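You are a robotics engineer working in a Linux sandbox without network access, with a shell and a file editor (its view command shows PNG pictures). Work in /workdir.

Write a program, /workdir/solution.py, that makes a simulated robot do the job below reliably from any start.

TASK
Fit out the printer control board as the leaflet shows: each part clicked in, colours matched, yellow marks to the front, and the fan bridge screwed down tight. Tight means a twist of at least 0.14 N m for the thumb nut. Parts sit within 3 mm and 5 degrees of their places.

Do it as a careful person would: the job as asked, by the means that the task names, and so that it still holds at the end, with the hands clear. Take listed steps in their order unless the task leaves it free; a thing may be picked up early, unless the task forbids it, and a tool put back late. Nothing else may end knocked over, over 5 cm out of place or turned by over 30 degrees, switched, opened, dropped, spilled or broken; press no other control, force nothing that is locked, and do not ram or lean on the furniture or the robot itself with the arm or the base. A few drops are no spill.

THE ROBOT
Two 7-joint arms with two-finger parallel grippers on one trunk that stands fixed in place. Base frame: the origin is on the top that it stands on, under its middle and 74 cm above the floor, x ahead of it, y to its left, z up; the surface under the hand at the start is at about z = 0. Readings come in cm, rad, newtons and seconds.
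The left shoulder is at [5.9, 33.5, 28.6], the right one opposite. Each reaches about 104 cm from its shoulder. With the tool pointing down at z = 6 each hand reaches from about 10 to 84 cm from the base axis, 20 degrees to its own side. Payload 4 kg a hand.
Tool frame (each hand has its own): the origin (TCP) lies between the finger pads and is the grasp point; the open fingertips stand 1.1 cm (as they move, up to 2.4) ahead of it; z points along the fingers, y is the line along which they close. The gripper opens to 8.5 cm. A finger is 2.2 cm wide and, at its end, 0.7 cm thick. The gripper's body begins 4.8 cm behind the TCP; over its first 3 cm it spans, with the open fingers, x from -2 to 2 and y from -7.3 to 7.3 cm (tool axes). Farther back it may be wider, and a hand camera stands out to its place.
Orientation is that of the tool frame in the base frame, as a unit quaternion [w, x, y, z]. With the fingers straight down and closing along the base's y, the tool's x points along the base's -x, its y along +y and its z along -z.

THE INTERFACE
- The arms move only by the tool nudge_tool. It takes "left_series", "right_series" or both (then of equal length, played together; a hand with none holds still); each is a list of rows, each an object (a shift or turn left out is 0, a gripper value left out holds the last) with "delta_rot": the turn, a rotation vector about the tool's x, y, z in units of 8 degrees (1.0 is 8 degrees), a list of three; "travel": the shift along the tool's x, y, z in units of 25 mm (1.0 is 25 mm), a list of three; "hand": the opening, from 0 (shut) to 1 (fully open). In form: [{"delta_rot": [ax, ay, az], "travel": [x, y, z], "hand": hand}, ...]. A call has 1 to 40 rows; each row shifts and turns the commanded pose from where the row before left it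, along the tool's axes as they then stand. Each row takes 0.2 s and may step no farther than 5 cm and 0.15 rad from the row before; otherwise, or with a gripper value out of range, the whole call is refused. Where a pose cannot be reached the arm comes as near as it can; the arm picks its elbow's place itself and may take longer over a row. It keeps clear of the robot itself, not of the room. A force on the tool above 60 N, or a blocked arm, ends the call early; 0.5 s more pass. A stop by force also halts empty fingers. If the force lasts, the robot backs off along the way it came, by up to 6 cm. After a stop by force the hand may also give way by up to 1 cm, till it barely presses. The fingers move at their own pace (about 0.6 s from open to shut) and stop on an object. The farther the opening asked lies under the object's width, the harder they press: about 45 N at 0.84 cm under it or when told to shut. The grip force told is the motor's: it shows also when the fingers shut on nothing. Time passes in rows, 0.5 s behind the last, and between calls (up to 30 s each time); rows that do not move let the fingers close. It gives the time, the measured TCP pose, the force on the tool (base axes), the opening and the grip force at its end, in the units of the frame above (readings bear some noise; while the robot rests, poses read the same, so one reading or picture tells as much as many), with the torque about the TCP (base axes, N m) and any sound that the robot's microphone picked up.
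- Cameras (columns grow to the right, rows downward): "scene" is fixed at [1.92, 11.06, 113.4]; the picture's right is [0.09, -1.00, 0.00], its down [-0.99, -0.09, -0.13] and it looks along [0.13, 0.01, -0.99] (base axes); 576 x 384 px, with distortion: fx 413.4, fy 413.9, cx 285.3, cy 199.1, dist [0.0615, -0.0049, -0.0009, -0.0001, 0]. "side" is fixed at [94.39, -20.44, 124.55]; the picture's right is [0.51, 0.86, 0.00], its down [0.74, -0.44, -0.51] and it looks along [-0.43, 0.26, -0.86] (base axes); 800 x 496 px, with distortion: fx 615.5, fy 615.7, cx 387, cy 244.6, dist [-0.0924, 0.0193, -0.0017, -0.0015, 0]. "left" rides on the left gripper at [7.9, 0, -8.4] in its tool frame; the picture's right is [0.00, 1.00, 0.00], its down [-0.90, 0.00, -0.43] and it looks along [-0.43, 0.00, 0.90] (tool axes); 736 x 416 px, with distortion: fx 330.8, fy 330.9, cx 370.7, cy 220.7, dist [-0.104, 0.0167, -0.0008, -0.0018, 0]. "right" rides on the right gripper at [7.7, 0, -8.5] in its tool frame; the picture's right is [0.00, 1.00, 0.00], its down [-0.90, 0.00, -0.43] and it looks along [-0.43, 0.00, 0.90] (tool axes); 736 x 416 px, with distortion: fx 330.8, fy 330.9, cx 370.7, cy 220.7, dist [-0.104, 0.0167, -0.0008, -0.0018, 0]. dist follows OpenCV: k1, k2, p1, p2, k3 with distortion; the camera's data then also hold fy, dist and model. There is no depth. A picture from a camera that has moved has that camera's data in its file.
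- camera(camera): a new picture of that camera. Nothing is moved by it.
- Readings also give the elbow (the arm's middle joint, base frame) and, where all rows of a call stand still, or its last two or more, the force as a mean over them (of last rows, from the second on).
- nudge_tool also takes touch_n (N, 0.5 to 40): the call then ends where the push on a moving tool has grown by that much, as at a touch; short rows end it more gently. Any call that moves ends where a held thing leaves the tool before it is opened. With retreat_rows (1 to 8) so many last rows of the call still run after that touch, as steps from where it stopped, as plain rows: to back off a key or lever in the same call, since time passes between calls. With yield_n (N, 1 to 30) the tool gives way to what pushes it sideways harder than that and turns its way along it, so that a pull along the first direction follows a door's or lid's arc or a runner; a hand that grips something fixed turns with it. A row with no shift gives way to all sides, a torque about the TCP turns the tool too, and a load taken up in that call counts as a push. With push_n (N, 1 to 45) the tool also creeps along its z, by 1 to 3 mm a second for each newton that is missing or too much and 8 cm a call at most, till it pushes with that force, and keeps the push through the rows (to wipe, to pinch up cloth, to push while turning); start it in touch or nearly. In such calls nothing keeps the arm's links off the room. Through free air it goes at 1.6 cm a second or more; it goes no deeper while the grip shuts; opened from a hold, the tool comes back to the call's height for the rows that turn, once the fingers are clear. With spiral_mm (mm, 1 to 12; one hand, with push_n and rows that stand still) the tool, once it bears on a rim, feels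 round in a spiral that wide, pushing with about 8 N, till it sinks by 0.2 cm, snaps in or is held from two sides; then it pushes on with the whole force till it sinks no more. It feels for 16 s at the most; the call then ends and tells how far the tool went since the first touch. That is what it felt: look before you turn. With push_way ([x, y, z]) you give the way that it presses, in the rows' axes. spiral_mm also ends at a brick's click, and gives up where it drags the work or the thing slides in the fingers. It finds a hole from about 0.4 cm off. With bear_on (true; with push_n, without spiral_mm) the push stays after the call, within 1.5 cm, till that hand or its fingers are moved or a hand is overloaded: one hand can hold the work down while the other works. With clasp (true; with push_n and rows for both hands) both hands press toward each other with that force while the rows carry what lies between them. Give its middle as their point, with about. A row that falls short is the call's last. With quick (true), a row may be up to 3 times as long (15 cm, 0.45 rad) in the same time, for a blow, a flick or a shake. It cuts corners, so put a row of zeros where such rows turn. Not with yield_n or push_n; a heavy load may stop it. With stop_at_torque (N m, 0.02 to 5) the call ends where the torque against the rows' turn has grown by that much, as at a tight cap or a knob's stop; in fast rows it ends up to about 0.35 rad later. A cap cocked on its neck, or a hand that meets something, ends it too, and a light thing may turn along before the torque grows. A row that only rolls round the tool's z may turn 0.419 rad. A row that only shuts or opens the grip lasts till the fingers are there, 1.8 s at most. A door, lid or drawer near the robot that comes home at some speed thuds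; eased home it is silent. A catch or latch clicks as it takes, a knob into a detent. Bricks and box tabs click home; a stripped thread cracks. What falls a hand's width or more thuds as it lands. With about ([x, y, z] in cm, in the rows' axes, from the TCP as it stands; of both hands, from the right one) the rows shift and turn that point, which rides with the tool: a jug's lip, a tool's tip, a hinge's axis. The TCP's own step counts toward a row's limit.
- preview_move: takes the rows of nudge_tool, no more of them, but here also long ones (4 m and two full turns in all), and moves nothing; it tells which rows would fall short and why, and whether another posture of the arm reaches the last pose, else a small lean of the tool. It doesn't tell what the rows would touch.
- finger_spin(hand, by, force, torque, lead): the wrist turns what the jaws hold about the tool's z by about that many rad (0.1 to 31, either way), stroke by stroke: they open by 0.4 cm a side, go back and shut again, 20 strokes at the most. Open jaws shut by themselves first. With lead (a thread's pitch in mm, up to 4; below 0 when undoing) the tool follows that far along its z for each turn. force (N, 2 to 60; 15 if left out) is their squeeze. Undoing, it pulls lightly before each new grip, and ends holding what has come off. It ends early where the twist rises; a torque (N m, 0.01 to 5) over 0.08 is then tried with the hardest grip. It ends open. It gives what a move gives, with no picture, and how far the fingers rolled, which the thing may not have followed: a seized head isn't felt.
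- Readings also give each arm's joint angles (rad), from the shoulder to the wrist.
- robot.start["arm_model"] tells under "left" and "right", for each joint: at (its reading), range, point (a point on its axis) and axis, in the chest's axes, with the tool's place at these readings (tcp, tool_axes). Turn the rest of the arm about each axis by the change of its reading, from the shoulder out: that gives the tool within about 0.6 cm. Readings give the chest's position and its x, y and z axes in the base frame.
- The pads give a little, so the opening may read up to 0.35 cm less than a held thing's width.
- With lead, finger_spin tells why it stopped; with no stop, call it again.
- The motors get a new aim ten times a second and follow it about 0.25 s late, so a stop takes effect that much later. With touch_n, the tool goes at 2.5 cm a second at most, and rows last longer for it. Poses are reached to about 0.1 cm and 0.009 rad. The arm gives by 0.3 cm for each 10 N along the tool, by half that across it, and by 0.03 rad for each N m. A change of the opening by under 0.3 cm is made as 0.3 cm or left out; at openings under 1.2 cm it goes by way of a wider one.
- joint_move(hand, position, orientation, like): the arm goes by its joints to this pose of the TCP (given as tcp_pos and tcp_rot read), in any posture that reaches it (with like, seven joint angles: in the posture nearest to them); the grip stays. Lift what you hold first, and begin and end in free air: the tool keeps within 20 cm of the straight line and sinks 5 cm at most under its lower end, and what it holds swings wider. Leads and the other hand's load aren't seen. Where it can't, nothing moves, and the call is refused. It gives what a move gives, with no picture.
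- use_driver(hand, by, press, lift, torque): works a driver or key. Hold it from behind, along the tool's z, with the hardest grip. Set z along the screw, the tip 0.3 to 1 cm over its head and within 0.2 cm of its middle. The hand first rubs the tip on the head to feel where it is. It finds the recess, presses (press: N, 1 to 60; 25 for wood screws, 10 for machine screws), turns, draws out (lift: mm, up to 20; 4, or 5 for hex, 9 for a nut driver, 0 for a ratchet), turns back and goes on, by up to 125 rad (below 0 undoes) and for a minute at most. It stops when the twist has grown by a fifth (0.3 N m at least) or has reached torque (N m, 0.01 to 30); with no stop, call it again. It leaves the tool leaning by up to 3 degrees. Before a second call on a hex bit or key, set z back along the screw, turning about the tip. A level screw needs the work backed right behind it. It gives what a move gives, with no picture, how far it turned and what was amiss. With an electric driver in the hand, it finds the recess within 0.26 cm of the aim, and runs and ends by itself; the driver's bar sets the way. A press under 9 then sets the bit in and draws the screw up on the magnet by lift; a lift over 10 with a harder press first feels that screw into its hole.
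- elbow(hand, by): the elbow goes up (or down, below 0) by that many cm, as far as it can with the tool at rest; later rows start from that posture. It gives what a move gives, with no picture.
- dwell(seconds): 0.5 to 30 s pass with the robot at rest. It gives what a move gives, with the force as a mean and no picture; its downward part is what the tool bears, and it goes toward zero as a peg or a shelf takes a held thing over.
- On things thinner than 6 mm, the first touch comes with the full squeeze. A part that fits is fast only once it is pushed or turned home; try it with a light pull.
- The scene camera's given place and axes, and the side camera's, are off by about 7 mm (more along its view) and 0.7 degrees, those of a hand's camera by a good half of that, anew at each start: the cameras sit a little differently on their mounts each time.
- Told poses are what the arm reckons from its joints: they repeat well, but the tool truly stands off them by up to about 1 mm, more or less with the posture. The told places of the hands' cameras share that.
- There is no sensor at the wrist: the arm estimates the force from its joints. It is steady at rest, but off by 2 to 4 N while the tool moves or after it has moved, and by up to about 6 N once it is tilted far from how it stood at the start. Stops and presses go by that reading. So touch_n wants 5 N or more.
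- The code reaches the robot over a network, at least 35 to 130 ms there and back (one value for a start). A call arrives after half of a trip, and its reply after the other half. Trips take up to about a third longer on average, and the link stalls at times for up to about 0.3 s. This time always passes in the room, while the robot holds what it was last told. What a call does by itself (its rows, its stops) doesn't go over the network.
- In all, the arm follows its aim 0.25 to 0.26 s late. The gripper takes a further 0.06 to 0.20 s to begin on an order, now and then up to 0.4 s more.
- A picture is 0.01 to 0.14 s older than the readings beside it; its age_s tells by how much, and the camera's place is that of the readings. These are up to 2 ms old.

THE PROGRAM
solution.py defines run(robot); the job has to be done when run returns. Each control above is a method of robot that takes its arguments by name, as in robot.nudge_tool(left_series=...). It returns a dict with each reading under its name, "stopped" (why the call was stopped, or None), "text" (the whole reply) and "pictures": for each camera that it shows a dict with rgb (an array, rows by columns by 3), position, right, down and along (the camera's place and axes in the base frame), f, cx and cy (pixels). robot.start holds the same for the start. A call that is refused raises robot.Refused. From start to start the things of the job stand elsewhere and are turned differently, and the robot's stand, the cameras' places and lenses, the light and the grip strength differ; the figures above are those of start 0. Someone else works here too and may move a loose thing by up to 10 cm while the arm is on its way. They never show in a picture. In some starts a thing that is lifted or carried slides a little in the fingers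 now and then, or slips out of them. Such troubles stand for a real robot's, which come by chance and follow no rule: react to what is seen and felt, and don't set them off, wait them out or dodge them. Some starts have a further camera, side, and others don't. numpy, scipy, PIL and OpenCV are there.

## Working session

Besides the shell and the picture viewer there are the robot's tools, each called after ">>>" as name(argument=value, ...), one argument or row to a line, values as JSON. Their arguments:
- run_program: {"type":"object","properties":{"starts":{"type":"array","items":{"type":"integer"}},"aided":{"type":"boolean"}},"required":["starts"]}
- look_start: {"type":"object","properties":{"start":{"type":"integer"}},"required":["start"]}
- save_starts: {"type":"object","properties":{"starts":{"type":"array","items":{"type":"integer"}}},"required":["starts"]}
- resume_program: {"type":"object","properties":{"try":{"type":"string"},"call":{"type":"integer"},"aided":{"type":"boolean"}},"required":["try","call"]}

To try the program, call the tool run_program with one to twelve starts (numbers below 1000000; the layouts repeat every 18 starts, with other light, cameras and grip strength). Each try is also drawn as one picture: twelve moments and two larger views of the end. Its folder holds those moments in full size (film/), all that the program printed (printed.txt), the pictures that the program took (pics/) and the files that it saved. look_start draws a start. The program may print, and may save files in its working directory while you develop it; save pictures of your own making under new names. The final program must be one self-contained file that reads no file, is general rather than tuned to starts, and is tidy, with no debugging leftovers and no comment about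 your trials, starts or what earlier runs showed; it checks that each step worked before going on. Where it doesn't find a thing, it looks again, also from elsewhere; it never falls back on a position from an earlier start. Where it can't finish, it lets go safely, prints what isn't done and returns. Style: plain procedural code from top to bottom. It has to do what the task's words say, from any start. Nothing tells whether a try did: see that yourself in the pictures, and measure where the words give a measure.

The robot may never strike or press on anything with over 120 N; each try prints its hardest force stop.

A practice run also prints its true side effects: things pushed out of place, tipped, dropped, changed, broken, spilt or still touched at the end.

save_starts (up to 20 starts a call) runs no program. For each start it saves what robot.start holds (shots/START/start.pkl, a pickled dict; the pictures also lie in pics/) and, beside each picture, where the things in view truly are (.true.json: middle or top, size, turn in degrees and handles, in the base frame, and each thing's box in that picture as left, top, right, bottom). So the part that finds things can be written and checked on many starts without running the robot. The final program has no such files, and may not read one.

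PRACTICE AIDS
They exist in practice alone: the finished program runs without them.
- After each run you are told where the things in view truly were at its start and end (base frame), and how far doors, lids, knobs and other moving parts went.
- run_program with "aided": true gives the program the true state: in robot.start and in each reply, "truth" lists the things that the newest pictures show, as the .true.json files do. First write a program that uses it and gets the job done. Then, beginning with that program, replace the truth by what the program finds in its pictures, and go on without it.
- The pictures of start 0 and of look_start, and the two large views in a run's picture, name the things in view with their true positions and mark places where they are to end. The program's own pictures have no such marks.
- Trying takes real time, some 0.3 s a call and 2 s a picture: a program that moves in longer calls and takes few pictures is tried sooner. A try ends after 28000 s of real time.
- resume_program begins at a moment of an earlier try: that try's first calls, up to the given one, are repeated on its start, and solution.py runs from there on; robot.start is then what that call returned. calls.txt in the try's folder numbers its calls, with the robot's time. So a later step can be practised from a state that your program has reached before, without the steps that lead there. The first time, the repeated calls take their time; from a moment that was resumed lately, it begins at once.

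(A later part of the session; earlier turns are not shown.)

>>> run_program(
  starts=[54,55,72,74,68],
  aided=true,
)

```text
start 54: the program ran to its end; ended at 1108 s after 800 calls; force stops 0; side effects: none; picture: runs/012_start54/film.png
truly, at the start (base frame, cm): orange spacer middle [9.9, -9.0, 1.7], turned -46.0 degrees; orange spacer middle [35.5, -29.7, 1.7], turned -54.0 degrees; fan bridge middle [51.7, -19.7, 1.0], turned -174.0 degrees; purple stepper driver middle [28.7, 39.9, 0.7], turned -85.0 degrees; red stepper driver middle [22.5, 31.4, 0.7], turned 31.0 degrees; blue stepper driver middle [23.6, 53.4, 0.7], turned 174.0 degrees; white stepper driver middle [42.2, 58.7, 0.7], turned 171.0 degrees; processor module middle [43.0, 34.4, 0.7], turned 71.0 degrees; black relay middle [19.3, 37.4, 0.8], turned 89.0 degrees; red fuse middle [41.2, -5.7, 0.2], turned -112.0 degrees; blue fuse middle [24.1, 10.4, 0.2], turned -107.0 degrees; green terminal block middle [20.1, -7.3, 0.7], turned -75.0 degrees; orange terminal block middle [21.4, 4.9, 0.7], turned 142.0 degrees; thumb nut middle [28.1, -19.1, 1.3], turned -165.0 degrees; thumb nut middle [12.1, -16.1, 0.7], turned 65.0 degrees; cone insert middle [43.3, 69.5, 2.2], turned 90.0 degrees
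truly, at the end (base frame, cm): orange spacer middle [39.1, 4.8, 3.3], turned 45.0 degrees; orange spacer middle [39.1, 23.2, 3.3], turned -12.0 degrees; fan bridge middle [39.1, 13.9, 5.7], turned -90.0 degrees; purple stepper driver middle [28.7, 39.9, 0.7], turned -85.0 degrees; red stepper driver middle [22.5, 31.4, 0.7], turned 31.0 degrees; blue stepper driver middle [23.6, 53.4, 0.7], turned 174.0 degrees; white stepper driver middle [42.2, 58.7, 0.7], turned 171.0 degrees; processor module middle [43.0, 34.4, 0.7], turned 71.0 degrees; black relay middle [19.3, 37.4, 0.8], turned 89.0 degrees; red fuse middle [41.2, -5.7, 0.2], turned -112.0 degrees; blue fuse middle [24.1, 10.4, 0.2], turned -107.0 degrees; green terminal block middle [20.1, -7.3, 0.7], turned -75.0 degrees; orange terminal block middle [21.4, 4.9, 0.7], turned 142.0 degrees; thumb nut middle [28.1, -19.1, 1.3], turned -165.0 degrees; thumb nut middle [38.0, 21.0, 6.0], turned -70.0 degrees; white parts holder middle [32.4, -12.6, 0.9], turned -87.0 degrees

start 55: the program ran to its end; ended at 432 s after 247 calls; force stops 0; side effects: none; picture: runs/012_start55/film.png
truly, at the start (base frame, cm): orange spacer middle [44.8, -7.9, 1.7], turned -157.0 degrees; orange spacer middle [9.1, 6.8, 1.7], turned 77.0 degrees; fan bridge middle [34.6, -12.0, 2.1], turned -72.0 degrees; purple stepper driver middle [17.3, 33.9, 0.7], turned 122.0 degrees; red stepper driver middle [18.8, 50.7, 0.7], turned -106.0 degrees; blue stepper driver middle [9.3, 26.3, 0.7], turned 9.0 degrees; white stepper driver middle [25.2, 43.2, 0.7], turned 51.0 degrees; processor module middle [18.2, 39.4, 0.7], turned 166.0 degrees; black relay middle [10.9, 43.8, 0.8], turned -69.0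 degrees; red fuse middle [7.9, 19.7, 0.2], turned -27.0 degrees; blue fuse middle [32.7, 1.5, 0.2], turned 127.0 degrees; green terminal block middle [1.7, -10.8, 0.7], turned -144.0 degrees; orange terminal block middle [11.4, -16.0, 0.7], turned -21.0 degrees; thumb nut middle [15.5, 24.8, 0.7], turned -176.0 degrees; thumb nut middle [37.8, 13.5, 0.7], turned -145.0 degrees; leaflet middle [51.9, 24.4, 13.3], turned -88.0 degrees
truly, at the end (base frame, cm): orange spacer middle [29.1, 28.2, 3.3], turned -112.0 degrees; orange spacer middle [29.2, 11.0, 3.3], turned 118.0 degrees; fan bridge middle [29.1, 18.9, 5.7], turned -90.0 degrees; purple stepper driver middle [17.3, 33.9, 0.7], turned 122.0 degrees; blue stepper driver middle [9.3, 26.3, 0.7], turned 9.0 degrees; white stepper driver middle [25.2, 43.2, 0.7], turned 51.0 degrees; processor module middle [18.2, 39.4, 0.7], turned 166.0 degrees; black relay middle [10.9, 43.8, 0.8], turned -69.0 degrees; red fuse middle [7.9, 19.7, 0.2], turned -27.0 degrees; blue fuse middle [32.7, 1.5, 0.2], turned 127.0 degrees; green terminal block middle [1.7, -10.8, 0.7], turned -144.0 degrees; orange terminal block middle [11.4, -16.0, 0.7], turned -21.0 degrees; thumb nut middle [15.5, 24.8, 0.7], turned -176.0 degrees; thumb nut middle [37.8, 13.5, 0.7], turned -145.0 degrees; leaflet middle [51.9, 24.4, 13.3], turned -88.0 degrees; white parts holder middle [21.3, -9.0, 0.9], turned -90.0 degrees

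start 72: the program ran to its end; ended at 259 s after 160 calls; force stops 0; side effects: none; picture: runs/012_start72/film.png
truly, at the start (base frame, cm): orange spacer middle [9.9, -9.0, 1.7], turned -46.0 degrees; orange spacer middle [35.5, -29.7, 1.7], turned -54.0 degrees; fan bridge middle [51.7, -19.7, 1.0], turned -174.0 degrees; purple stepper driver middle [28.7, 39.9, 0.7], turned -85.0 degrees; red stepper driver middle [22.5, 31.4, 0.7], turned 31.0 degrees; blue stepper driver middle [23.6, 53.4, 0.7], turned 174.0 degrees; white stepper driver middle [42.2, 58.7, 0.7], turned 171.0 degrees; processor module middle [43.0, 34.4, 0.7], turned 71.0 degrees; black relay middle [19.3, 37.4, 0.8], turned 89.0 degrees; red fuse middle [41.2, -5.7, 0.2], turned -112.0 degrees; blue fuse middle [24.1, 10.4, 0.2], turned -107.0 degrees; green terminal block middle [20.1, -7.3, 0.7], turned -75.0 degrees; orange terminal block middle [21.4, 4.9, 0.7], turned 142.0 degrees; thumb nut middle [28.1, -19.1, 1.3], turned -165.0 degrees; thumb nut middle [12.1, -16.1, 0.7], turned 65.0 degrees; leaflet middle [58.5, 14.9, 13.3], turned -89.0 degrees
truly, at the end (base frame, cm): orange spacer middle [9.9, -9.0, 1.7], turned -46.0 degrees; orange spacer middle [35.5, -29.7, 1.7], turned -54.0 degrees; fan bridge middle [51.7, -19.7, 1.0], turned -174.0 degrees; purple stepper driver middle [23.1, -39.6, 0.7], turned 126.0 degrees; red stepper driver middle [22.5, 31.4, 0.7], turned 31.0 degrees; blue stepper driver middle [23.6, 53.4, 0.7], turned 174.0 degrees; white stepper driver middle [42.2, 58.7, 0.7], turned 171.0 degrees; processor module middle [43.0, 34.4, 0.7], turned 71.0 degrees; black relay middle [19.3, 37.4, 0.8], turned 89.0 degrees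; red fuse middle [41.2, -5.7, 0.2], turned -112.0 degrees; blue fuse middle [24.1, 10.4, 0.2], turned -107.0 degrees; green terminal block middle [20.1, -7.3, 0.7], turned -75.0 degrees; orange terminal block middle [21.4, 4.9, 0.7], turned 142.0 degrees; thumb nut middle [28.1, -19.1, 1.3], turned -165.0 degrees; thumb nut middle [12.1, -16.1, 0.7], turned 65.0 degrees; bridge rest middle [44.3, -18.4, 0.7], turned -74.0 degrees

start 74: the program ran to its end; ended at 359 s after 239 calls; force stops 0; side effects: cb red driver is still touched; picture: runs/012_start74/film.png
truly, at the start (base frame, cm): orange spacer middle [37.9, -24.3, 1.7], turned -50.0 degrees; orange spacer middle [14.2, 4.3, 1.7], turned -60.0 degrees; fan bridge middle [43.3, -14.0, 2.1], turned -90.0 degrees; purple stepper driver middle [25.0, 39.3, 0.7], turned 156.0 degrees; red stepper driver middle [21.3, 62.8, 0.7], turned 81.0 degrees; blue stepper driver middle [21.3, 25.8, 0.7], turned -153.0 degrees; white stepper driver middle [26.1, 31.3, 0.7], turned 20.0 degrees; processor module middle [45.7, 12.1, 0.7], turned 114.0 degrees; black relay middle [20.6, 6.1, 0.8], turned 157.0 degrees; red fuse middle [37.8, -18.1, 0.5], turned -86.0 degrees; blue fuse middle [22.7, 21.5, 0.2], turned 34.0 degrees; green terminal block middle [44.2, -1.2, 0.7], turned 90.0 degrees; orange terminal block middle [53.4, -14.3, 0.7], turned 147.0 degrees; thumb nut middle [18.7, -24.1, 0.7], turned 130.0 degrees; thumb nut middle [16.1, -5.4, 0.7], turned 65.0 degrees; bridge rest middle [43.3, -14.0, 0.7], turned -90.0 degrees
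truly, at the end (base frame, cm): orange spacer middle [37.9, -24.3, 1.7], turned -50.0 degrees; orange spacer middle [14.2, 4.3, 1.7], turned -60.0 degrees; fan bridge middle [43.3, -14.0, 2.1], turned -90.0 degrees; purple stepper driver middle [39.1, 19.7, 3.0], turned -90.0 degrees; red stepper driver middle [53.0, -25.7, 12.4], turned -60.0 degrees; blue stepper driver middle [21.3, 25.8, 0.7], turned -153.0 degrees; white stepper driver middle [26.1, 31.3, 0.7], turned 20.0 degrees; processor module middle [45.7, 12.1, 0.7], turned 114.0 degrees; black relay middle [20.6, 6.1, 0.8], turned 157.0 degrees; red fuse middle [37.8, -18.1, 0.5], turned -86.0 degrees; blue fuse middle [22.7, 21.5, 0.2], turned 34.0 degrees; green terminal block middle [44.2, -1.2, 0.7], turned 90.0 degrees; orange terminal block middle [53.4, -14.3, 0.7], turned 147.0 degrees; thumb nut middle [18.7, -24.1, 0.7], turned 130.0 degrees; thumb nut middle [16.1, -5.4, 0.7], turned 65.0 degrees; bridge rest middle [43.3, -14.0, 0.7], turned -90.0 degrees

start 68: the program ran to its end; ended at 895 s after 512 calls; force stops 0; side effects: none; picture: runs/012_start68/film.png
truly, at the start (base frame, cm): orange spacer middle [8.6, 20.2, 1.7], turned 6.0 degrees; orange spacer middle [-2.4, -18.6, 1.7], turned -42.0 degrees; fan bridge middle [20.7, -12.2, 2.1], turned -135.0 degrees; purple stepper driver middle [59.6, 29.2, 0.7], turned -125.0 degrees; red stepper driver middle [50.7, 21.1, 0.7], turned -40.0 degrees; blue stepper driver middle [51.2, 56.2, 0.7], turned 61.0 degrees; white stepper driver middle [43.9, 47.0, 0.7], turned 46.0 degrees; processor module middle [52.7, 32.2, 0.7], turned 52.0 degrees; black relay middle [34.8, 29.9, 0.8], turned 1.0 degrees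; red fuse middle [19.6, -2.3, 0.8], turned 16.0 degrees; blue fuse middle [33.4, -22.7, 0.2], turned -10.0 degrees; green terminal block middle [10.5, 2.8, 1.0], turned 133.0 degrees; orange terminal block middle [25.9, -25.2, 0.7], turned -106.0 degrees; thumb nut middle [-1.0, -9.8, 0.7], turned 125.0 degrees; thumb nut middle [14.1, 7.0, 1.0], turned 35.0 degrees; leaflet middle [53.1, -3.4, 13.3], turned -142.0 degrees
truly, at the end (base frame, cm): orange spacer middle [8.6, 20.2, 1.7], turned 6.0 degrees; orange spacer middle [-2.4, -18.6, 1.7], turned -42.0 degrees; fan bridge middle [20.7, -12.2, 2.1], turned -135.0 degrees; purple stepper driver middle [41.6, 14.6, 3.0], turned -136.0 degrees; red stepper driver middle [38.9, 11.9, 3.0], turned -135.0 degrees; blue stepper driver middle [36.2, 9.2, 3.0], turned -136.0 degrees; white stepper driver middle [33.5, 6.5, 3.0], turned -136.0 degrees; processor module middle [34.3, 15.7, 2.3], turned -135.0 degrees; black relay middle [32.2, 11.7, 2.9], turned -134.0 degrees; red fuse middle [53.0, 39.9, 0.2], turned 0.0 degrees; blue fuse middle [33.4, -22.7, 0.2], turned -10.0 degrees; green terminal block middle [10.6, 2.8, 1.0], turned 135.0 degrees; orange terminal block middle [25.9, -25.2, 0.7], turned -106.0 degrees; thumb nut middle [-1.0, -9.8, 0.7], turned 125.0 degrees; thumb nut middle [14.1, 7.0, 1.0], turned 35.0 degrees; cone insert middle [73.7, 52.9, 2.2], turned 45.0 degrees
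```

```bash
cd /workdir/runs; sed -n '/saved studied/,$p' 012_start54/log.txt | cut -c1-420 | head -90
```

```text
[ 152| 274] saved studied calls 0
[ 152| 274] ==== left spacer
[ 162| 286]    looked right 2 [ 35.56 -29.74   1.71] tilt 0.53 colours 2.50 edges 0.69
[ 162| 293]    pick plan right value 7.52 hold 1.13 bite 2.23 direct 5.00 pass 2.36 w 1.30 2.40 lean 0.53 jaw [-0.71 -0.71  0.  ] way [ 0.  0. -1.] 148
[ 172| 302]    before grip [-0.01  0.01 -0.  ] 2.38 0.78
[ 179| 309]    grip right 1.28 for 1.30
[ 181| 313]    in hand [-0.09 -0.    0.  ] [-0.05 -1.31 -0.  ] colours 1.80 edges 0.92 [3.43 3.21]
[ 181| 313]    seat room 0.40 32
[ 185| 321]    board seen [-0.01  0.   -0.  ] [ 0.   -0.   -0.03] 0.58
[ 196| 337]    reply {'stopped': 'stopped in row 5 (right hand): it sank and bears again, or is held from two sides; the commanded pose is now the measured one', 'the right tool went since the first touch': [-0.09, -0.07, -4.8]}
[ 198| 339]    push clock: 196.4 | 
[ 198| 339]    sunk to [ 0.01 -0.08  0.01] of 4.75 [-0.7 -0.1  0. ] clicks 0
[ 200| 342] saved after_10 calls 0
[ 200| 342] ==== right spacer
[ 205| 351]    looked right 2 [ 9.94 -9.11  1.64] tilt 1.52 colours 2.84 edges 0.65
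[ 205| 359]    pick plan left value 7.16 hold 1.31 bite 2.95 direct 5.00 pass 0.00 w 1.30 2.40 lean 1.52 jaw [-0.71 -0.71  0.  ] way [ 0.  0. -1.] 65
[ 222| 373]    before grip [-0.12  0.04  0.  ] 2.32 0.64
[ 226| 378]    grip left 1.28 for 1.30
[ 229| 383]    in hand [-0.1 -0.   0. ] [ 0.07 -0.89  0.  ] colours 1.24 edges 0.76 [2.64 2.4 ]
[ 229| 383]    seat room 0.30 32
[ 233| 391]    board seen [ 0.1  -0.08  0.01] [-0.    0.    0.04] 0.68
[ 244| 403]    reply {'stopped': 'stopped in row 5 (left hand): it sank and bears again, or is held from two sides; the commanded pose is now the measured one', 'the left tool went since the first touch': [-0.06, 0.03, -3.8]}
[ 245| 405]    push clock: 243.5 | 
[ 245| 405]    sunk to [-0.06 -0.04 -0.14] of 4.75 [0.  1.  1.3] clicks 0
[ 247| 406] saved after_11 calls 0
[ 247| 406] ==== fan bridge
[ 252| 415]    looked right 2 [ 51.72 -19.83   1.02] tilt 1.46 colours 2.64 edges 0.83
[ 252| 416]    pick plan right value 7.49 hold 0.97 bite 0.50 direct 5.00 pass 0.00 w 4.40 5.50 lean 1.46 jaw [ 0. -1.  0.] way [ 0.  0. -1.] 80
[ 257| 422]    before grip [-0.05  0.02 -0.  ] 2.51 0.96
[ 265| 426]    grip right 4.40 for 4.40
[ 267| 430]    in hand [-0.05 -0.   -0.01] [-0.1  -0.12  0.05] colours 2.00 edges 0.91 [3.61 3.36]
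[ 267| 430]    seat room 0.40 8
[ 275| 441]    board seen [0.05 0.   0.  ] [-0.    0.    0.08] 0.83
[ 296| 472]    reply {'the right tool went since the first touch': [0.04, -0.08, -0.07]}
[ 296| 472]    push clock: 295.9 | 
[ 296| 472]    sunk to [ 0.05  0.1  -0.09] of 1.35 [-9.6  3.5  6.1] clicks 0
[ 299| 476] saved after_12 calls 0
[ 299| 476] ==== left thumb nut
[ 304| 485]    looked right 2 [ 12.19 -16.1    0.65] tilt 0.23 colours 2.38 edges 0.45
[ 304| 488]    pick plan left value 7.05 hold 0.94 bite 1.15 direct 5.00 pass 0.00 w 2.18 3.28 lean 0.23 jaw [ 0.71 -0.71  0.  ] way [ 0.  0. -1.] 113
[ 318| 503]    before grip [-0.07 -0.16  0.  ] 2.67 0.23
[ 324| 510]    grip left 2.03 for 2.18
[ 326| 515]    in hand [-0.69 -0.    0.91] [ 0.01 -3.44  0.  ] colours 1.44 edges 0.52 [1.61 2.22]
[ 326| 516]    seat room 0.40 32
[ 331| 525]    board seen [0.05 0.01 0.  ] [-0.  0.  0.] 0.62
[ 346| 546]    reply {'stopped': 'stopped in row 5 (left hand): it sank and bears again, or is held from two sides; the commanded pose is now the measured one', 'the left tool went since the first touch': [-0.52, 0.76, -1.13]}
[ 347| 548]    push clock: 346.2 | 
[ 347| 548]    sunk to [-0.78 -0.49 -1.09] of 0.95 [1.  0.5 0.9] clicks 0
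[ 377| 582]    reply {'stopped': 'the grip shut on nothing', 'fingers rolled': 4.311, 'strokes': 2}
[ 377| 582]    spin clock: 377.3 |  [ 0.52 -2.34  3.68] [1.  0.6 1.1] [0.11, 0.28, -0.11]
[ 377| 584]    truth [{'name': 'thumb nut', 'centre': [28.1, -19.1, 1.3], 'size': [2.2, 2.2, 1.3], 'yaw': -165.0, 'tilt': 0, 'foot_top_z': [0.6, 1.9]}, {'name': 'thumb nut', 'centre': [38.0, 21.0, 6.0], 'size': [2.2, 2.2, 1.3], 'yaw': -70.0, 'tilt': 0, 'foot_top_z': [5.4, 6.7]}]
[ 379| 586] saved after_13 calls 0
[ 379| 586] ==== right thumb nut
[ 379| 586]    search right thumb nut None
[ 469| 697]    search right thumb nut None
[ 550| 802]    search right thumb nut None
[ 628| 893]    search right thumb nut None
[ 709| 990]    search right thumb nut None
[ 787|1110]    search right thumb nut None
[ 867|1224]    search right thumb nut None
[ 948|1335]    search right thumb nut None
[1029|1469]    search right thumb nut None
[1108|1605] GAVE UP
[1108|1605] cpu 140.98
```

```bash
cd /workdir/runs; for s in 55 72 74 68; do echo "######## $s"; sed -n '/saved studied/,$p' 012_start$s/log.txt | grep -v "push clock\|saved\|seat room" | sed 's/; the commanded pose is now the measured one//; s/stopped in row . (.* hand): //' | cut -c1-200 | head -${N:-75}; done | cut -c1-6,12-
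```

```text
######
[  82| ==== left spacer
[ 117|    looked right 2 [44.84 -8.02  1.71] tilt 0.53 colours 2.12 edges 0.81
[ 117|    pick plan right value 7.60 hold 1.19 bite 2.41 direct 4.99 pass 2.12 w 1.30 2.40 lean 0.53 jaw [ 0.71 -0.71  0.  ] way [ 0.  0. -1.] 192
[ 130|    before grip [ 0.    0.01 -0.  ] 2.06 0.83
[ 137|    grip right 1.20 for 1.30
[ 139|    in hand [-0.01  0.    0.  ] [-0.06 -1.44 -0.  ] colours 1.30 edges 0.71 [2.62 2.49]
[ 143|    board seen [ 0.07 -0.03  0.  ] [ 0.    0.   -0.18] 0.62
[ 158|    reply {'stopped': 'it sank and bears again, or is held from two sides', 'the right tool went since the first touch': [0.03, 0.04, 0.0]}
[ 159|    sunk to [-0.1   0.03 -0.  ] of 4.75 [-0.3 -0.4  1.3] clicks 0
[ 162| ==== right spacer
[ 171|    looked left 2 [8.96 6.68 1.71] tilt 0.53 colours 2.59 edges 0.67
[ 171|    pick plan left value 7.36 hold 1.00 bite 1.69 direct 4.99 pass 2.36 w 1.30 2.40 lean 0.53 jaw [-1. -0.  0.] way [ 0.  0. -1.] 53
[ 184|    before grip [-0.03 -0.06 -0.  ] 2.14 0.68
[ 192|    grip left 1.24 for 1.30
[ 194|    in hand [-0.83  0.    1.74] [-0.03  0.85  0.  ] colours 1.92 edges 0.52 [2.38 2.7 ]
[ 199|    board seen [ 0.07 -0.02  0.01] [-0.   -0.    0.13] 0.75
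[ 225|    reply {'the left tool went since the first touch': [0.29, 0.27, -0.01]}
[ 225|    sunk to [-0.3   0.27 -1.74] of 4.75 [-1.8  1.9  8. ] clicks 0
[ 228| ==== fan bridge
[ 232|    looked right 2 [ 34.54 -12.     2.11] tilt 0.46 colours 2.66 edges 0.93
[ 232|    pick plan right value 7.42 hold 0.97 bite 0.44 direct 5.00 pass 0.00 w 4.40 5.50 lean 0.46 jaw [0. 1. 0.] way [-0. -0. -1.] 76
[ 239|    before grip [-0.04  0.05  0.  ] 2.84 0.93
[ 247|    grip right 4.40 for 4.40
[ 250|    in hand [-0.02 -0.    0.  ] [-0.51  0.31  0.02] colours 1.87 edges 0.92 [3.5  2.69]
[ 256|    board seen [ 0.01 -0.03  0.  ] [-0.   -0.   -0.23] 0.87
[ 278|    reply {'the right tool went since the first touch': [-0.02, -0.11, -0.03]}
[ 278|    sunk to [ 0.03  0.02 -0.06] of 1.35 [-0.3  2.9  9.9] clicks 0
[ 281| ==== left thumb nut
[ 286|    looked right 2 [15.58 24.73  0.65] tilt 0.23 colours 2.63 edges 0.34
[ 286|    pick plan right value 7.37 hold 0.90 bite 1.09 direct 5.00 pass 0.00 w 2.18 3.28 lean 0.23 jaw [-0. -1.  0.] way [ 0.  0. -1.] 90
[ 299|    NO PICK
[ 303|    looked right 2 [15.57 24.76  0.65] tilt 0.23 colours 2.65 edges 0.34
[ 303|    pick plan right value 7.37 hold 0.90 bite 1.15 direct 5.00 pass 0.00 w 2.18 3.28 lean 0.23 jaw [-0. -1.  0.] way [ 0.  0. -1.] 88
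[ 315|    NO PICK
[ 320|    looked right 2 [15.59 24.75  0.65] tilt 0.23 colours 2.60 edges 0.36
[ 320|    pick plan right value 7.37 hold 0.90 bite 1.15 direct 5.00 pass 0.00 w 2.18 3.28 lean 0.23 jaw [-0. -1.  0.] way [ 0.  0. -1.] 92
[ 332|    NO PICK
[ 336|    looked right 2 [15.59 24.74  0.65] tilt 0.23 colours 2.59 edges 0.33
[ 336|    pick plan right value 7.37 hold 0.90 bite 1.15 direct 5.00 pass 0.00 w 2.18 3.28 lean 0.23 jaw [-0. -1.  0.] way [ 0.  0. -1.] 90
[ 349|    NO PICK
[ 353|    looked right 2 [15.58 24.75  0.65] tilt 0.23 colours 2.59 edges 0.35
[ 353|    pick plan right value 7.37 hold 0.90 bite 1.15 direct 5.00 pass 0.00 w 2.18 3.28 lean 0.23 jaw [-0. -1.  0.] way [ 0.  0. -1.] 88
[ 364|    NO PICK
[ 369|    looked right 2 [15.56 24.74  0.65] tilt 0.23 colours 2.64 edges 0.34
[ 369|    pick plan right value 7.37 hold 0.90 bite 1.15 direct 5.00 pass 0.00 w 2.18 3.28 lean 0.23 jaw [-0. -1.  0.] way [ 0.  0. -1.] 88
[ 381|    NO PICK
[ 386|    looked right 2 [15.59 24.76  0.65] tilt 0.23 colours 2.60 edges 0.35
[ 386|    pick plan right value 7.37 hold 0.90 bite 1.09 direct 5.00 pass 0.00 w 2.18 3.28 lean 0.23 jaw [-0. -1.  0.] way [ 0.  0. -1.] 92
[ 397|    NO PICK
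[ 402|    looked right 2 [15.58 24.73  0.65] tilt 0.23 colours 2.64 edges 0.32
[ 402|    pick plan right value 7.37 hold 0.90 bite 1.09 direct 5.00 pass 0.00 w 2.18 3.28 lean 0.23 jaw [-0. -1.  0.] way [ 0.  0. -1.] 92
[ 414|    NO PICK
[ 418|    looked right 2 [15.6  24.76  0.65] tilt 0.23 colours 2.61 edges 0.35
[ 418|    pick plan right value 7.37 hold 0.90 bite 1.15 direct 5.00 pass 0.00 w 2.18 3.28 lean 0.23 jaw [-0. -1.  0.] way [ 0.  0. -1.] 90
[ 432|    NO PICK
[ 432| GAVE UP
[ 432| cpu 160.16
######
[  82| ==== purple stepper driver
[ 117|    looked left 2 [28.59 39.98  0.71] tilt 103.09 colours 2.61 edges 0.71
[ 117|    pick plan right value 4.04 hold 0.55 bite 1.39 direct 0.00 pass 2.36 w 2.04 3.14 lean 13.00 jaw [-0. -1. -0.] way [-1.  0.  0.] 56
[ 125|    before grip [ 0.13 -0.16  0.  ] 2.65 0.86
[ 130|    grip right 2.04 for 2.04
[ 132|    in hand [-0.02  0.   -0.01] [-0.01  5.12  0.05] colours 1.53 edges 0.60 [2.68 2.21 0.92 1.35 0.64]
[ 132|    hand-over plan 3 [0.92 1.05 1.05] [1.2  0.92 0.92] [3.23 2.61 2.61] 54 [ 50. -32.  12.] tip z [0.   0.25 0.77] jaw [ 0. -1.  0.]
[ 154|    offered [ 0.04 -0.12  0.25] [-0.71 -3.01  0.96] colours 1.80 edges 0.66 [3.03 2.75 0.83 0.83 1.25]
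[ 164|    grip left 1.20 for 1.20
[ 167|    in hand [-0.34 -0.    1.23] [  0.   -34.41   0.02] colours 1.85 edges 0.56 [2.41 2.69 0.65 1.58 1.19]
[ 167|    hand-over plan 0 [] [] [] 0
[ 173|    set down [ 28.91 -35.14   1.2 ]
[ 182|    looked right 2 [ 28.58 -33.85   0.71] tilt 103.09 colours 2.66 edges 0.81
[ 182|    pick plan left value 3.99 hold 0.55 bite 1.39 direct 0.00 pass 2.36 w 2.04 3.14 lean 13.00 jaw [-0. -1. -0.] way [-1.  0.  0.] 47
[ 190|    before grip [0.14 0.14 0.  ] 2.01 0.89
[ 197|    grip left 2.04 for 2.04
[ 199|    in hand [-0.  0.  0.] [-0.05  6.    0.03] colours 0.81 edges 0.58 [1.93 1.82 0.58 0.87 0.14]
[ 199|    hand-over plan 3 [0.88 1.01 1.01] [1.2  0.92 0.92] [3.17 2.54 2.54] 75 [ 50. -32.  12.] tip z [0.   0.25 0.83] jaw [ 0. -1.  0.]
[ 203|    reply {'stopped': 'the held thing left the tool'}
[ 203|    SLIPPED
[ 203|    search purple stepper driver [ 31.84 -35.08   0.  ]
[ 210|    candidate purple stepper driver 7.59 [ 23.02 -39.56   0.71] 
[ 215|    looked right 2 [ 22.98 -39.49   0.71] tilt 103.09 colours 2.07 edges 0.95
[ 215|    pick plan left value 4.02 hold 0.55 bite 1.39 direct 0.00 pass 2.36 w 2.04 3.14 lean 13.00 jaw [-0. -1. -0.] way [-1.  0.  0.] 36
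[ 227|    NO PICK
[ 232|    looked right 2 [ 22.97 -39.48   0.71] tilt 103.09 colours 1.98 edges 0.95
[ 232|    pick plan left value 4.02 hold 0.55 bite 1.39 direct 0.00 pass 2.36 w 2.04 3.14 lean 13.00 jaw [-0. -1. -0.] way [-1.  0.  0.] 36
[ 243|    NO PICK
[ 248|    looked right 2 [ 23.   -39.49   0.71] tilt 103.09 colours 2.03 edges 0.95
[ 248|    pick plan left value 4.02 hold 0.55 bite 1.39 direct 0.00 pass 2.36 w 2.04 3.14 lean 13.00 jaw [-0. -1. -0.] way [-1.  0.  0.] 36
[ 259|    NO PICK
[ 259| GAVE UP
[ 259| cpu 93.37
######
[ 151| ==== purple stepper driver
[ 161|    looked left 2 [25.01 39.31  0.71] tilt 103.09 colours 2.62 edges 0.77
[ 161|    pick plan left value 3.79 hold 0.38 bite 0.78 direct -0.00 pass 2.34 w 2.04 3.14 lean 13.00 jaw [-0. -1. -0.] way [-0.9   0.    0.44] 24
[ 165|    before grip [-0.02  0.04  0.  ] 2.38 0.86
[ 172|    grip left 2.05 for 2.04
[ 175|    in hand [-0.15 -0.01 -0.  ] [0.04 0.67 0.14] colours 1.32 edges 0.70 [2.62 1.52 0.44 1.83 0.05]
[ 175|    hand-over plan 3 [0.96 1.14 1.14] [1.2  0.92 0.92] [3.29 2.68 2.68] 75 [32. 37. 12.] tip z [0.   0.25 0.71] jaw [ 0. -1.  0.]
[ 189|    offered [ 0.09  0.09 -0.01] [-0.08  0.81  0.84] colours 2.08 edges 0.72 [3.41 3.16 1.52 1.48 2.2 ]
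[ 197|    grip right 1.21 for 1.20
[ 200|    in hand [0. 0. 0.] [-0.07  0.67  0.12] colours 1.19 edges 0.97 [2.89 1.9  1.24 1.77 1.74]
[ 206|    board seen [0.01 0.07 0.02] [-0.    0.    0.03] 0.73
[ 213|    reply {'stopped': 'it sank and bears again, or is held from two sides', 'the right tool went since the first touch': [-0.03, 0.02, -0.08], 'heard': 'snap'}
[ 214|    sunk to [-0.06 -0.09  0.06] of 0.60 [ 0.3 -0.9  1. ] clicks 1
[ 217| ==== red stepper driver
[ 222|    looked left 2 [21.39 62.77  0.71] tilt 103.09 colours 2.36 edges 0.60
[ 222|    pick plan left value 4.40 hold 0.55 bite 1.39 direct 0.00 pass 2.36 w 2.04 3.14 lean 13.00 jaw [0. 1. 0.] way [-1.  0.  0.] 32
[ 227|    before grip [-0.01 -0.01  0.  ] -3.64 0.00
[ 231|    looked left 2 [21.26 62.98  1.47] tilt 64.48 colours -2.07 edges 0.00
[ 231|    search red stepper driver [21.39 62.77  0.71]
[ 236|    candidate red stepper driver 5.97 [22.09 71.01  0.68] 
[ 241|    looked left 2 [21.65 71.09  0.71] tilt 103.09 colours 2.75 edges 0.64
[ 241|    pick plan left value 4.27 hold 0.55 bite 1.39 direct 0.00 pass 2.36 w 2.04 3.14 lean 13.00 jaw [-0. -1. -0.] way [-1.  0.  0.] 28
[ 249|    before grip [-0.01  0.02 -0.  ] 2.32 0.83
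[ 254|    grip left 2.05 for 2.04
[ 256|    in hand [-0.11 -0.01 -0.01] [-0.02 -0.32  0.08] colours 2.05 edges 0.70 [3.36 2.96 0.76 1.9  0.42]
[ 256|    hand-over plan 3 [0.96 1.1  1.1 ] [1.2  0.92 0.92] [3.29 2.67 2.67] 73 [32. 37. 12.] tip z [0.   0.25 0.71] jaw [ 0. -1.  0.]
[ 273|    offered [ 0.11 -0.03 -0.16] [1.04 2.51 0.66] colours 2.00 edges 0.68 [3.27 3.   1.62 1.34 2.2 ]
[ 282|    grip right 1.21 for 1.20
[ 284|    in hand [-0.81 -0.    1.68] [ -0.01 -32.3    0.03] colours 1.64 edges 0.57 [2.24 2.49 0.39 1.26 1.04]
[ 284|    hand-over plan 0 [] [] [] 0
[ 290|    set down [32.   36.98  1.08]
[ 302|    looked left 2 [30.7  34.53  0.95] tilt 87.09 colours 0.84 edges 0.30
[ 302|    pick plan left value 2.52 hold 0.29 bite 0.25 direct 0.00 pass 2.19 w 1.52 2.62 lean 45.04 jaw [1. 0. 0.] way [ 0.   -1.   -0.07] 40
[ 308|    before grip [ 0.05 -0.05 -0.  ] 0.28 0.13
[ 314|    looked left 2 [30.66 34.46  0.71] tilt 103.09 colours 2.23 edges 0.83
[ 314|    pick plan right value 3.95 hold 0.55 bite 1.39 direct 0.00 pass 2.36 w 2.04 3.14 lean 13.00 jaw [-0. -1. -0.] way [-1.  0.  0.] 50
[ 322|    before grip [0.04 0.1  0.  ] 2.34 0.84
[ 327|    grip right 2.05 for 2.04
[ 329|    in hand [-0.15  0.01 -0.01] [ 0.05  0.97 -0.08] colours 1.86 edges 0.47 [2.82 2.48 0.61 1.52 0.38]
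[ 329|    hand-over plan 3 [0.99 1.14 1.14] [1.2  0.92 0.92] [3.34 2.68 2.68] 67 [ 53. -26.  12.] tip z [0.   0.25 0.65] jaw [ 0. -1.  0.]
[ 348|    offered [ 0.13 -0.07  0.06] [-0.49  1.46  0.01] colours 2.12 edges 0.82 [3.6  3.25 1.25 1.65 1.79]
[ 356|    grip left 1.21 for 1.20
[ 359|    in hand [-0.74  0.01  1.39] [  0.04 -29.54   0.04] colours 1.72 edges 0.69 [2.72 2.75 1.22 1.31 0.68]
[ 359| GAVE UP
[ 359| cpu 95.95
######
[  80| ==== purple stepper driver
[ 114|    looked left 2 [59.62 29.17  0.71] tilt 103.09 colours 2.54 edges 0.80
[ 114|    pick plan left value 4.34 hold 0.55 bite 1.39 direct 0.00 pass 2.36 w 2.04 3.14 lean 13.00 jaw [-0. -1. -0.] way [-1.  0.  0.] 72
[ 122|    before grip [-0.02 -0.06  0.  ] 2.27 0.84
[ 127|    grip left 2.03 for 2.04
[ 129|    in hand [-0.01 -0.   -0.  ] [ 0.09  1.57 -0.07] colours 2.07 edges 0.69 [3.36 3.11 0.58 1.99 0.34]
[ 129|    hand-over plan 3 [0.92 1.05 1.05] [1.2  0.92 0.92] [3.23 2.61 2.61] 73 [44. 31. 12.] tip z [0.   0.25 0.77] jaw [ 0. -1.  0.]
[ 141|    offered [0.24 0.04 0.28] [-0.3   1.49  0.76] colours 2.13 edges 0.67 [3.39 3.15 1.58 1.61 2.37]
[ 150|    grip right 1.20 for 1.20
[ 154|    in hand [ 0.07 -0.    0.01] [ 0.06  0.48 -0.1 ] colours 1.19 edges 0.97 [2.9  1.89 1.   1.77 1.4 ]
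[ 160|    board seen [-0.03 -0.01  0.01] [-0.    0.   -0.06] 0.76
[ 182|    reply {'the right tool went since the first touch': [-0.02, 0.0, 0.0]}
[ 182|    sunk to [ 0.03 -0.02  0.17] of 0.60 [-6.8 -2.3  7.4] clicks 0
[ 190|    reply {'stopped': "the force on the tool changed by as much as was asked; the commanded pose now lies on the row's line, as far along as the tool got"}
[ 193|    reply {'heard': 'snap'}
[ 193|    pressed [ 0.14  0.13 -0.04] [-7.5 -9.9 41. ] 1
[ 195| ==== red stepper driver
[ 200|    looked left 2 [50.69 21.05  0.71] tilt 103.09 colours 2.56 edges 0.68
[ 200|    pick plan left value 4.32 hold 0.55 bite 1.39 direct 0.00 pass 2.36 w 2.04 3.14 lean 13.00 jaw [0. 1. 0.] way [-1.  0.  0.] 84
[ 209|    before grip [-0.09  0.04 -0.  ] 2.95 0.52
[ 215|    grip left 2.03 for 2.04
[ 218|    in hand [-0.09 -0.01 -0.03] [0.13 0.2  0.47] colours 2.57 edges 0.88 [4.13 3.79 2.09 2.17 2.39]
[ 218|    hand-over plan 3 [0.88 1.01 1.01] [1.2  0.92 0.92] [3.17 2.54 2.54] 69 [44. 31. 12.] tip z [0.   0.25 0.89] jaw [ 0. -1.  0.]
[ 223|    reply {'stopped': 'the held thing left the tool'}
[ 223|    SLIPPED
[ 223|    search red stepper driver [44.22 31.85  0.  ]
[ 227|    candidate red stepper driver 9.11 [48.75 23.7   0.71] 
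[ 227|    candidate red stepper driver 2.16 [40.88 20.45  1.08] spare
[ 232|    looked left 2 [48.74 23.72  0.71] tilt 103.09 colours 2.81 edges 0.71
[ 232|    pick plan left value 4.31 hold 0.55 bite 1.39 direct 0.00 pass 2.36 w 2.04 3.14 lean 13.00 jaw [-0. -1.  0.] way [1. 0. 0.] 72
[ 238|    before grip [-0.    0.02 -0.  ] 2.68 0.53
[ 246|    grip left 2.03 for 2.04
[ 248|    in hand [-0.1  -0.   -0.01] [-0.16  0.42 -0.01] colours 2.23 edges 0.84 [3.74 3.43 2.34 1.56 2.2 ]
[ 248|    hand-over plan 3 [0.84 0.96 0.96] [1.2  0.92 0.92] [3.11 2.47 2.47] 71 [44. 31. 12.] tip z [0.   0.25 0.95] jaw [0. 1. 0.]
[ 261|    offered [ 0.13 -0.06  0.03] [ 0.29 -1.41  0.86] colours 1.75 edges 0.73 [3.11 2.86 1.82 1.59 1.42]
[ 268|    grip right 1.20 for 1.20
[ 271|    in hand [0.04 0.   0.  ] [-0.15  0.85  0.24] colours 0.68 edges 0.97 [2.39 2.06 0.68 1.37 1.01]
[ 275|    board seen [0.02 0.01 0.03] [-0.    0.   -0.04] 0.76
[ 298|    reply {'the right tool went since the first touch': [-0.03, 0.02, -0.01]}
[ 298|    sunk to [ 0.04 -0.06  0.16] of 0.60 [ 1.4 -2.8  9.2] clicks 0
[ 308|    reply {'heard': 'snap'}
[ 308|    pressed [ 0.02  0.06 -0.06] [ -8.4 -10.8  40. ] 1
[ 310| ==== blue stepper driver
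[ 315|    looked left 2 [51.16 56.16  0.71] tilt 103.09 colours 2.22 edges 0.88
[ 315|    pick plan left value 4.30 hold 0.55 bite 1.39 direct 0.00 pass 2.36 w 2.04 3.14 lean 13.00 jaw [-0. -1. -0.] way [-1.  0.  0.] 55
[ 320|    before grip [0.02 0.08 0.  ] 2.09 0.92
[ 327|    grip left 2.03 for 2.04
[ 330|    in hand [-0.15  0.01 -0.  ] [ 0.14  0.44 -0.18] colours 1.97 edges 0.72 [3.29 2.88 0.9  1.98 0.03]
[ 330|    hand-over plan 3 [1.03 1.18 1.18] [1.2  0.92 0.92] [3.39 2.68 2.68] 67 [44. 31. 12.] tip z [0.   0.25 0.59] jaw [ 0. -1.  0.]
[ 343|    offered [0.14 0.02 0.03] [-0.42  2.15  0.64] colours 2.17 edges 0.74 [3.53 3.29 1.78 1.4  2.36]
[ 350|    grip right 1.20 for 1.20
[ 353|    in hand [ 0.06 -0.    0.  ] [ 0.07  0.49 -0.11] colours 1.20 edges 0.97 [2.9  2.31 1.22 1.78 1.56]
[ 359|    board seen [-0.02 -0.02  0.02] [-0.   -0.   -0.04] 0.76
[ 381|    reply {'the right tool went since the first touch': [-0.03, 0.03, 0.0]}
[ 381|    sunk to [-0.02 -0.02  0.14] of 0.60 [-0.1 -3.8  7.4] clicks 0
[ 391|    reply {'heard': 'snap'}
[ 391|    pressed [ 0.03  0.02 -0.06] [-5.9 -8.4 39.6] 1
[ 393| ==== white stepper driver
[ 398|    looked left 2 [43.92 46.89  0.71] tilt 103.09 colours 2.04 edges 0.53
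[ 398|    pick plan left value 4.40 hold 0.55 bite 1.39 direct 0.00 pass 2.36 w 2.04 3.14 lean 13.00 jaw [0. 1. 0.] way [-1.  0.  0.] 50
[ 401|    before grip [ 0.01 -0.03 -0.  ] 2.72 0.46
[ 409|    grip left 2.03 for 2.04
[ 411|    in hand [-0.06 -0.01 -0.01] [ 0.21 -2.72 -0.11] colours 2.27 edges 0.60 [3.41 3.24 1.82 1.83 1.68]
[ 411|    hand-over plan 3 [0.88 1.01 1.01] [1.2  0.92 0.92] [3.17 2.54 2.54] 71 [44. 31. 12.] tip z [0.   0.25 0.89] jaw [ 0. -1.  0.]
[ 426|    offered [ 0.16 -0.03  0.06] [-0.06  0.28  1.28] colours 2.21 edges 0.80 [3.67 3.39 1.76 2.02 1.97]
[ 435|    grip right 1.20 for 1.20
[ 438|    in hand [ 0.03 -0.    0.  ] [-0.05 -0.46  0.08] colours 0.79 edges 0.83 [2.29 0.64 1.08 1.44 1.35]
[ 444|    board seen [-0.02 -0.    0.01] [-0.   -0.   -0.13] 0.60
[ 464|    reply {'the right tool went since the first touch': [0.03, 0.01, 0.0]}
[ 464|    sunk to [-0.02  0.01  0.16] of 0.60 [-5.1 -0.1  8.1] clicks 0
[ 475|    reply {'heard': 'snap'}
[ 475|    pressed [-0.01  0.04 -0.03] [-5.4 -7.5 37.9] 1
[ 476| ==== relay
[ 480|    looked left 2 [34.72 29.87  0.79] tilt 90.00 colours 2.57 edges 0.87
[ 480|    pick plan left value 4.50 hold 0.74 bite 1.45 direct 0.00 pass 2.36 w 1.99 3.09 lean 0.00 jaw [0. 1. 0.] way [-1.  0. -0.] 54
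```

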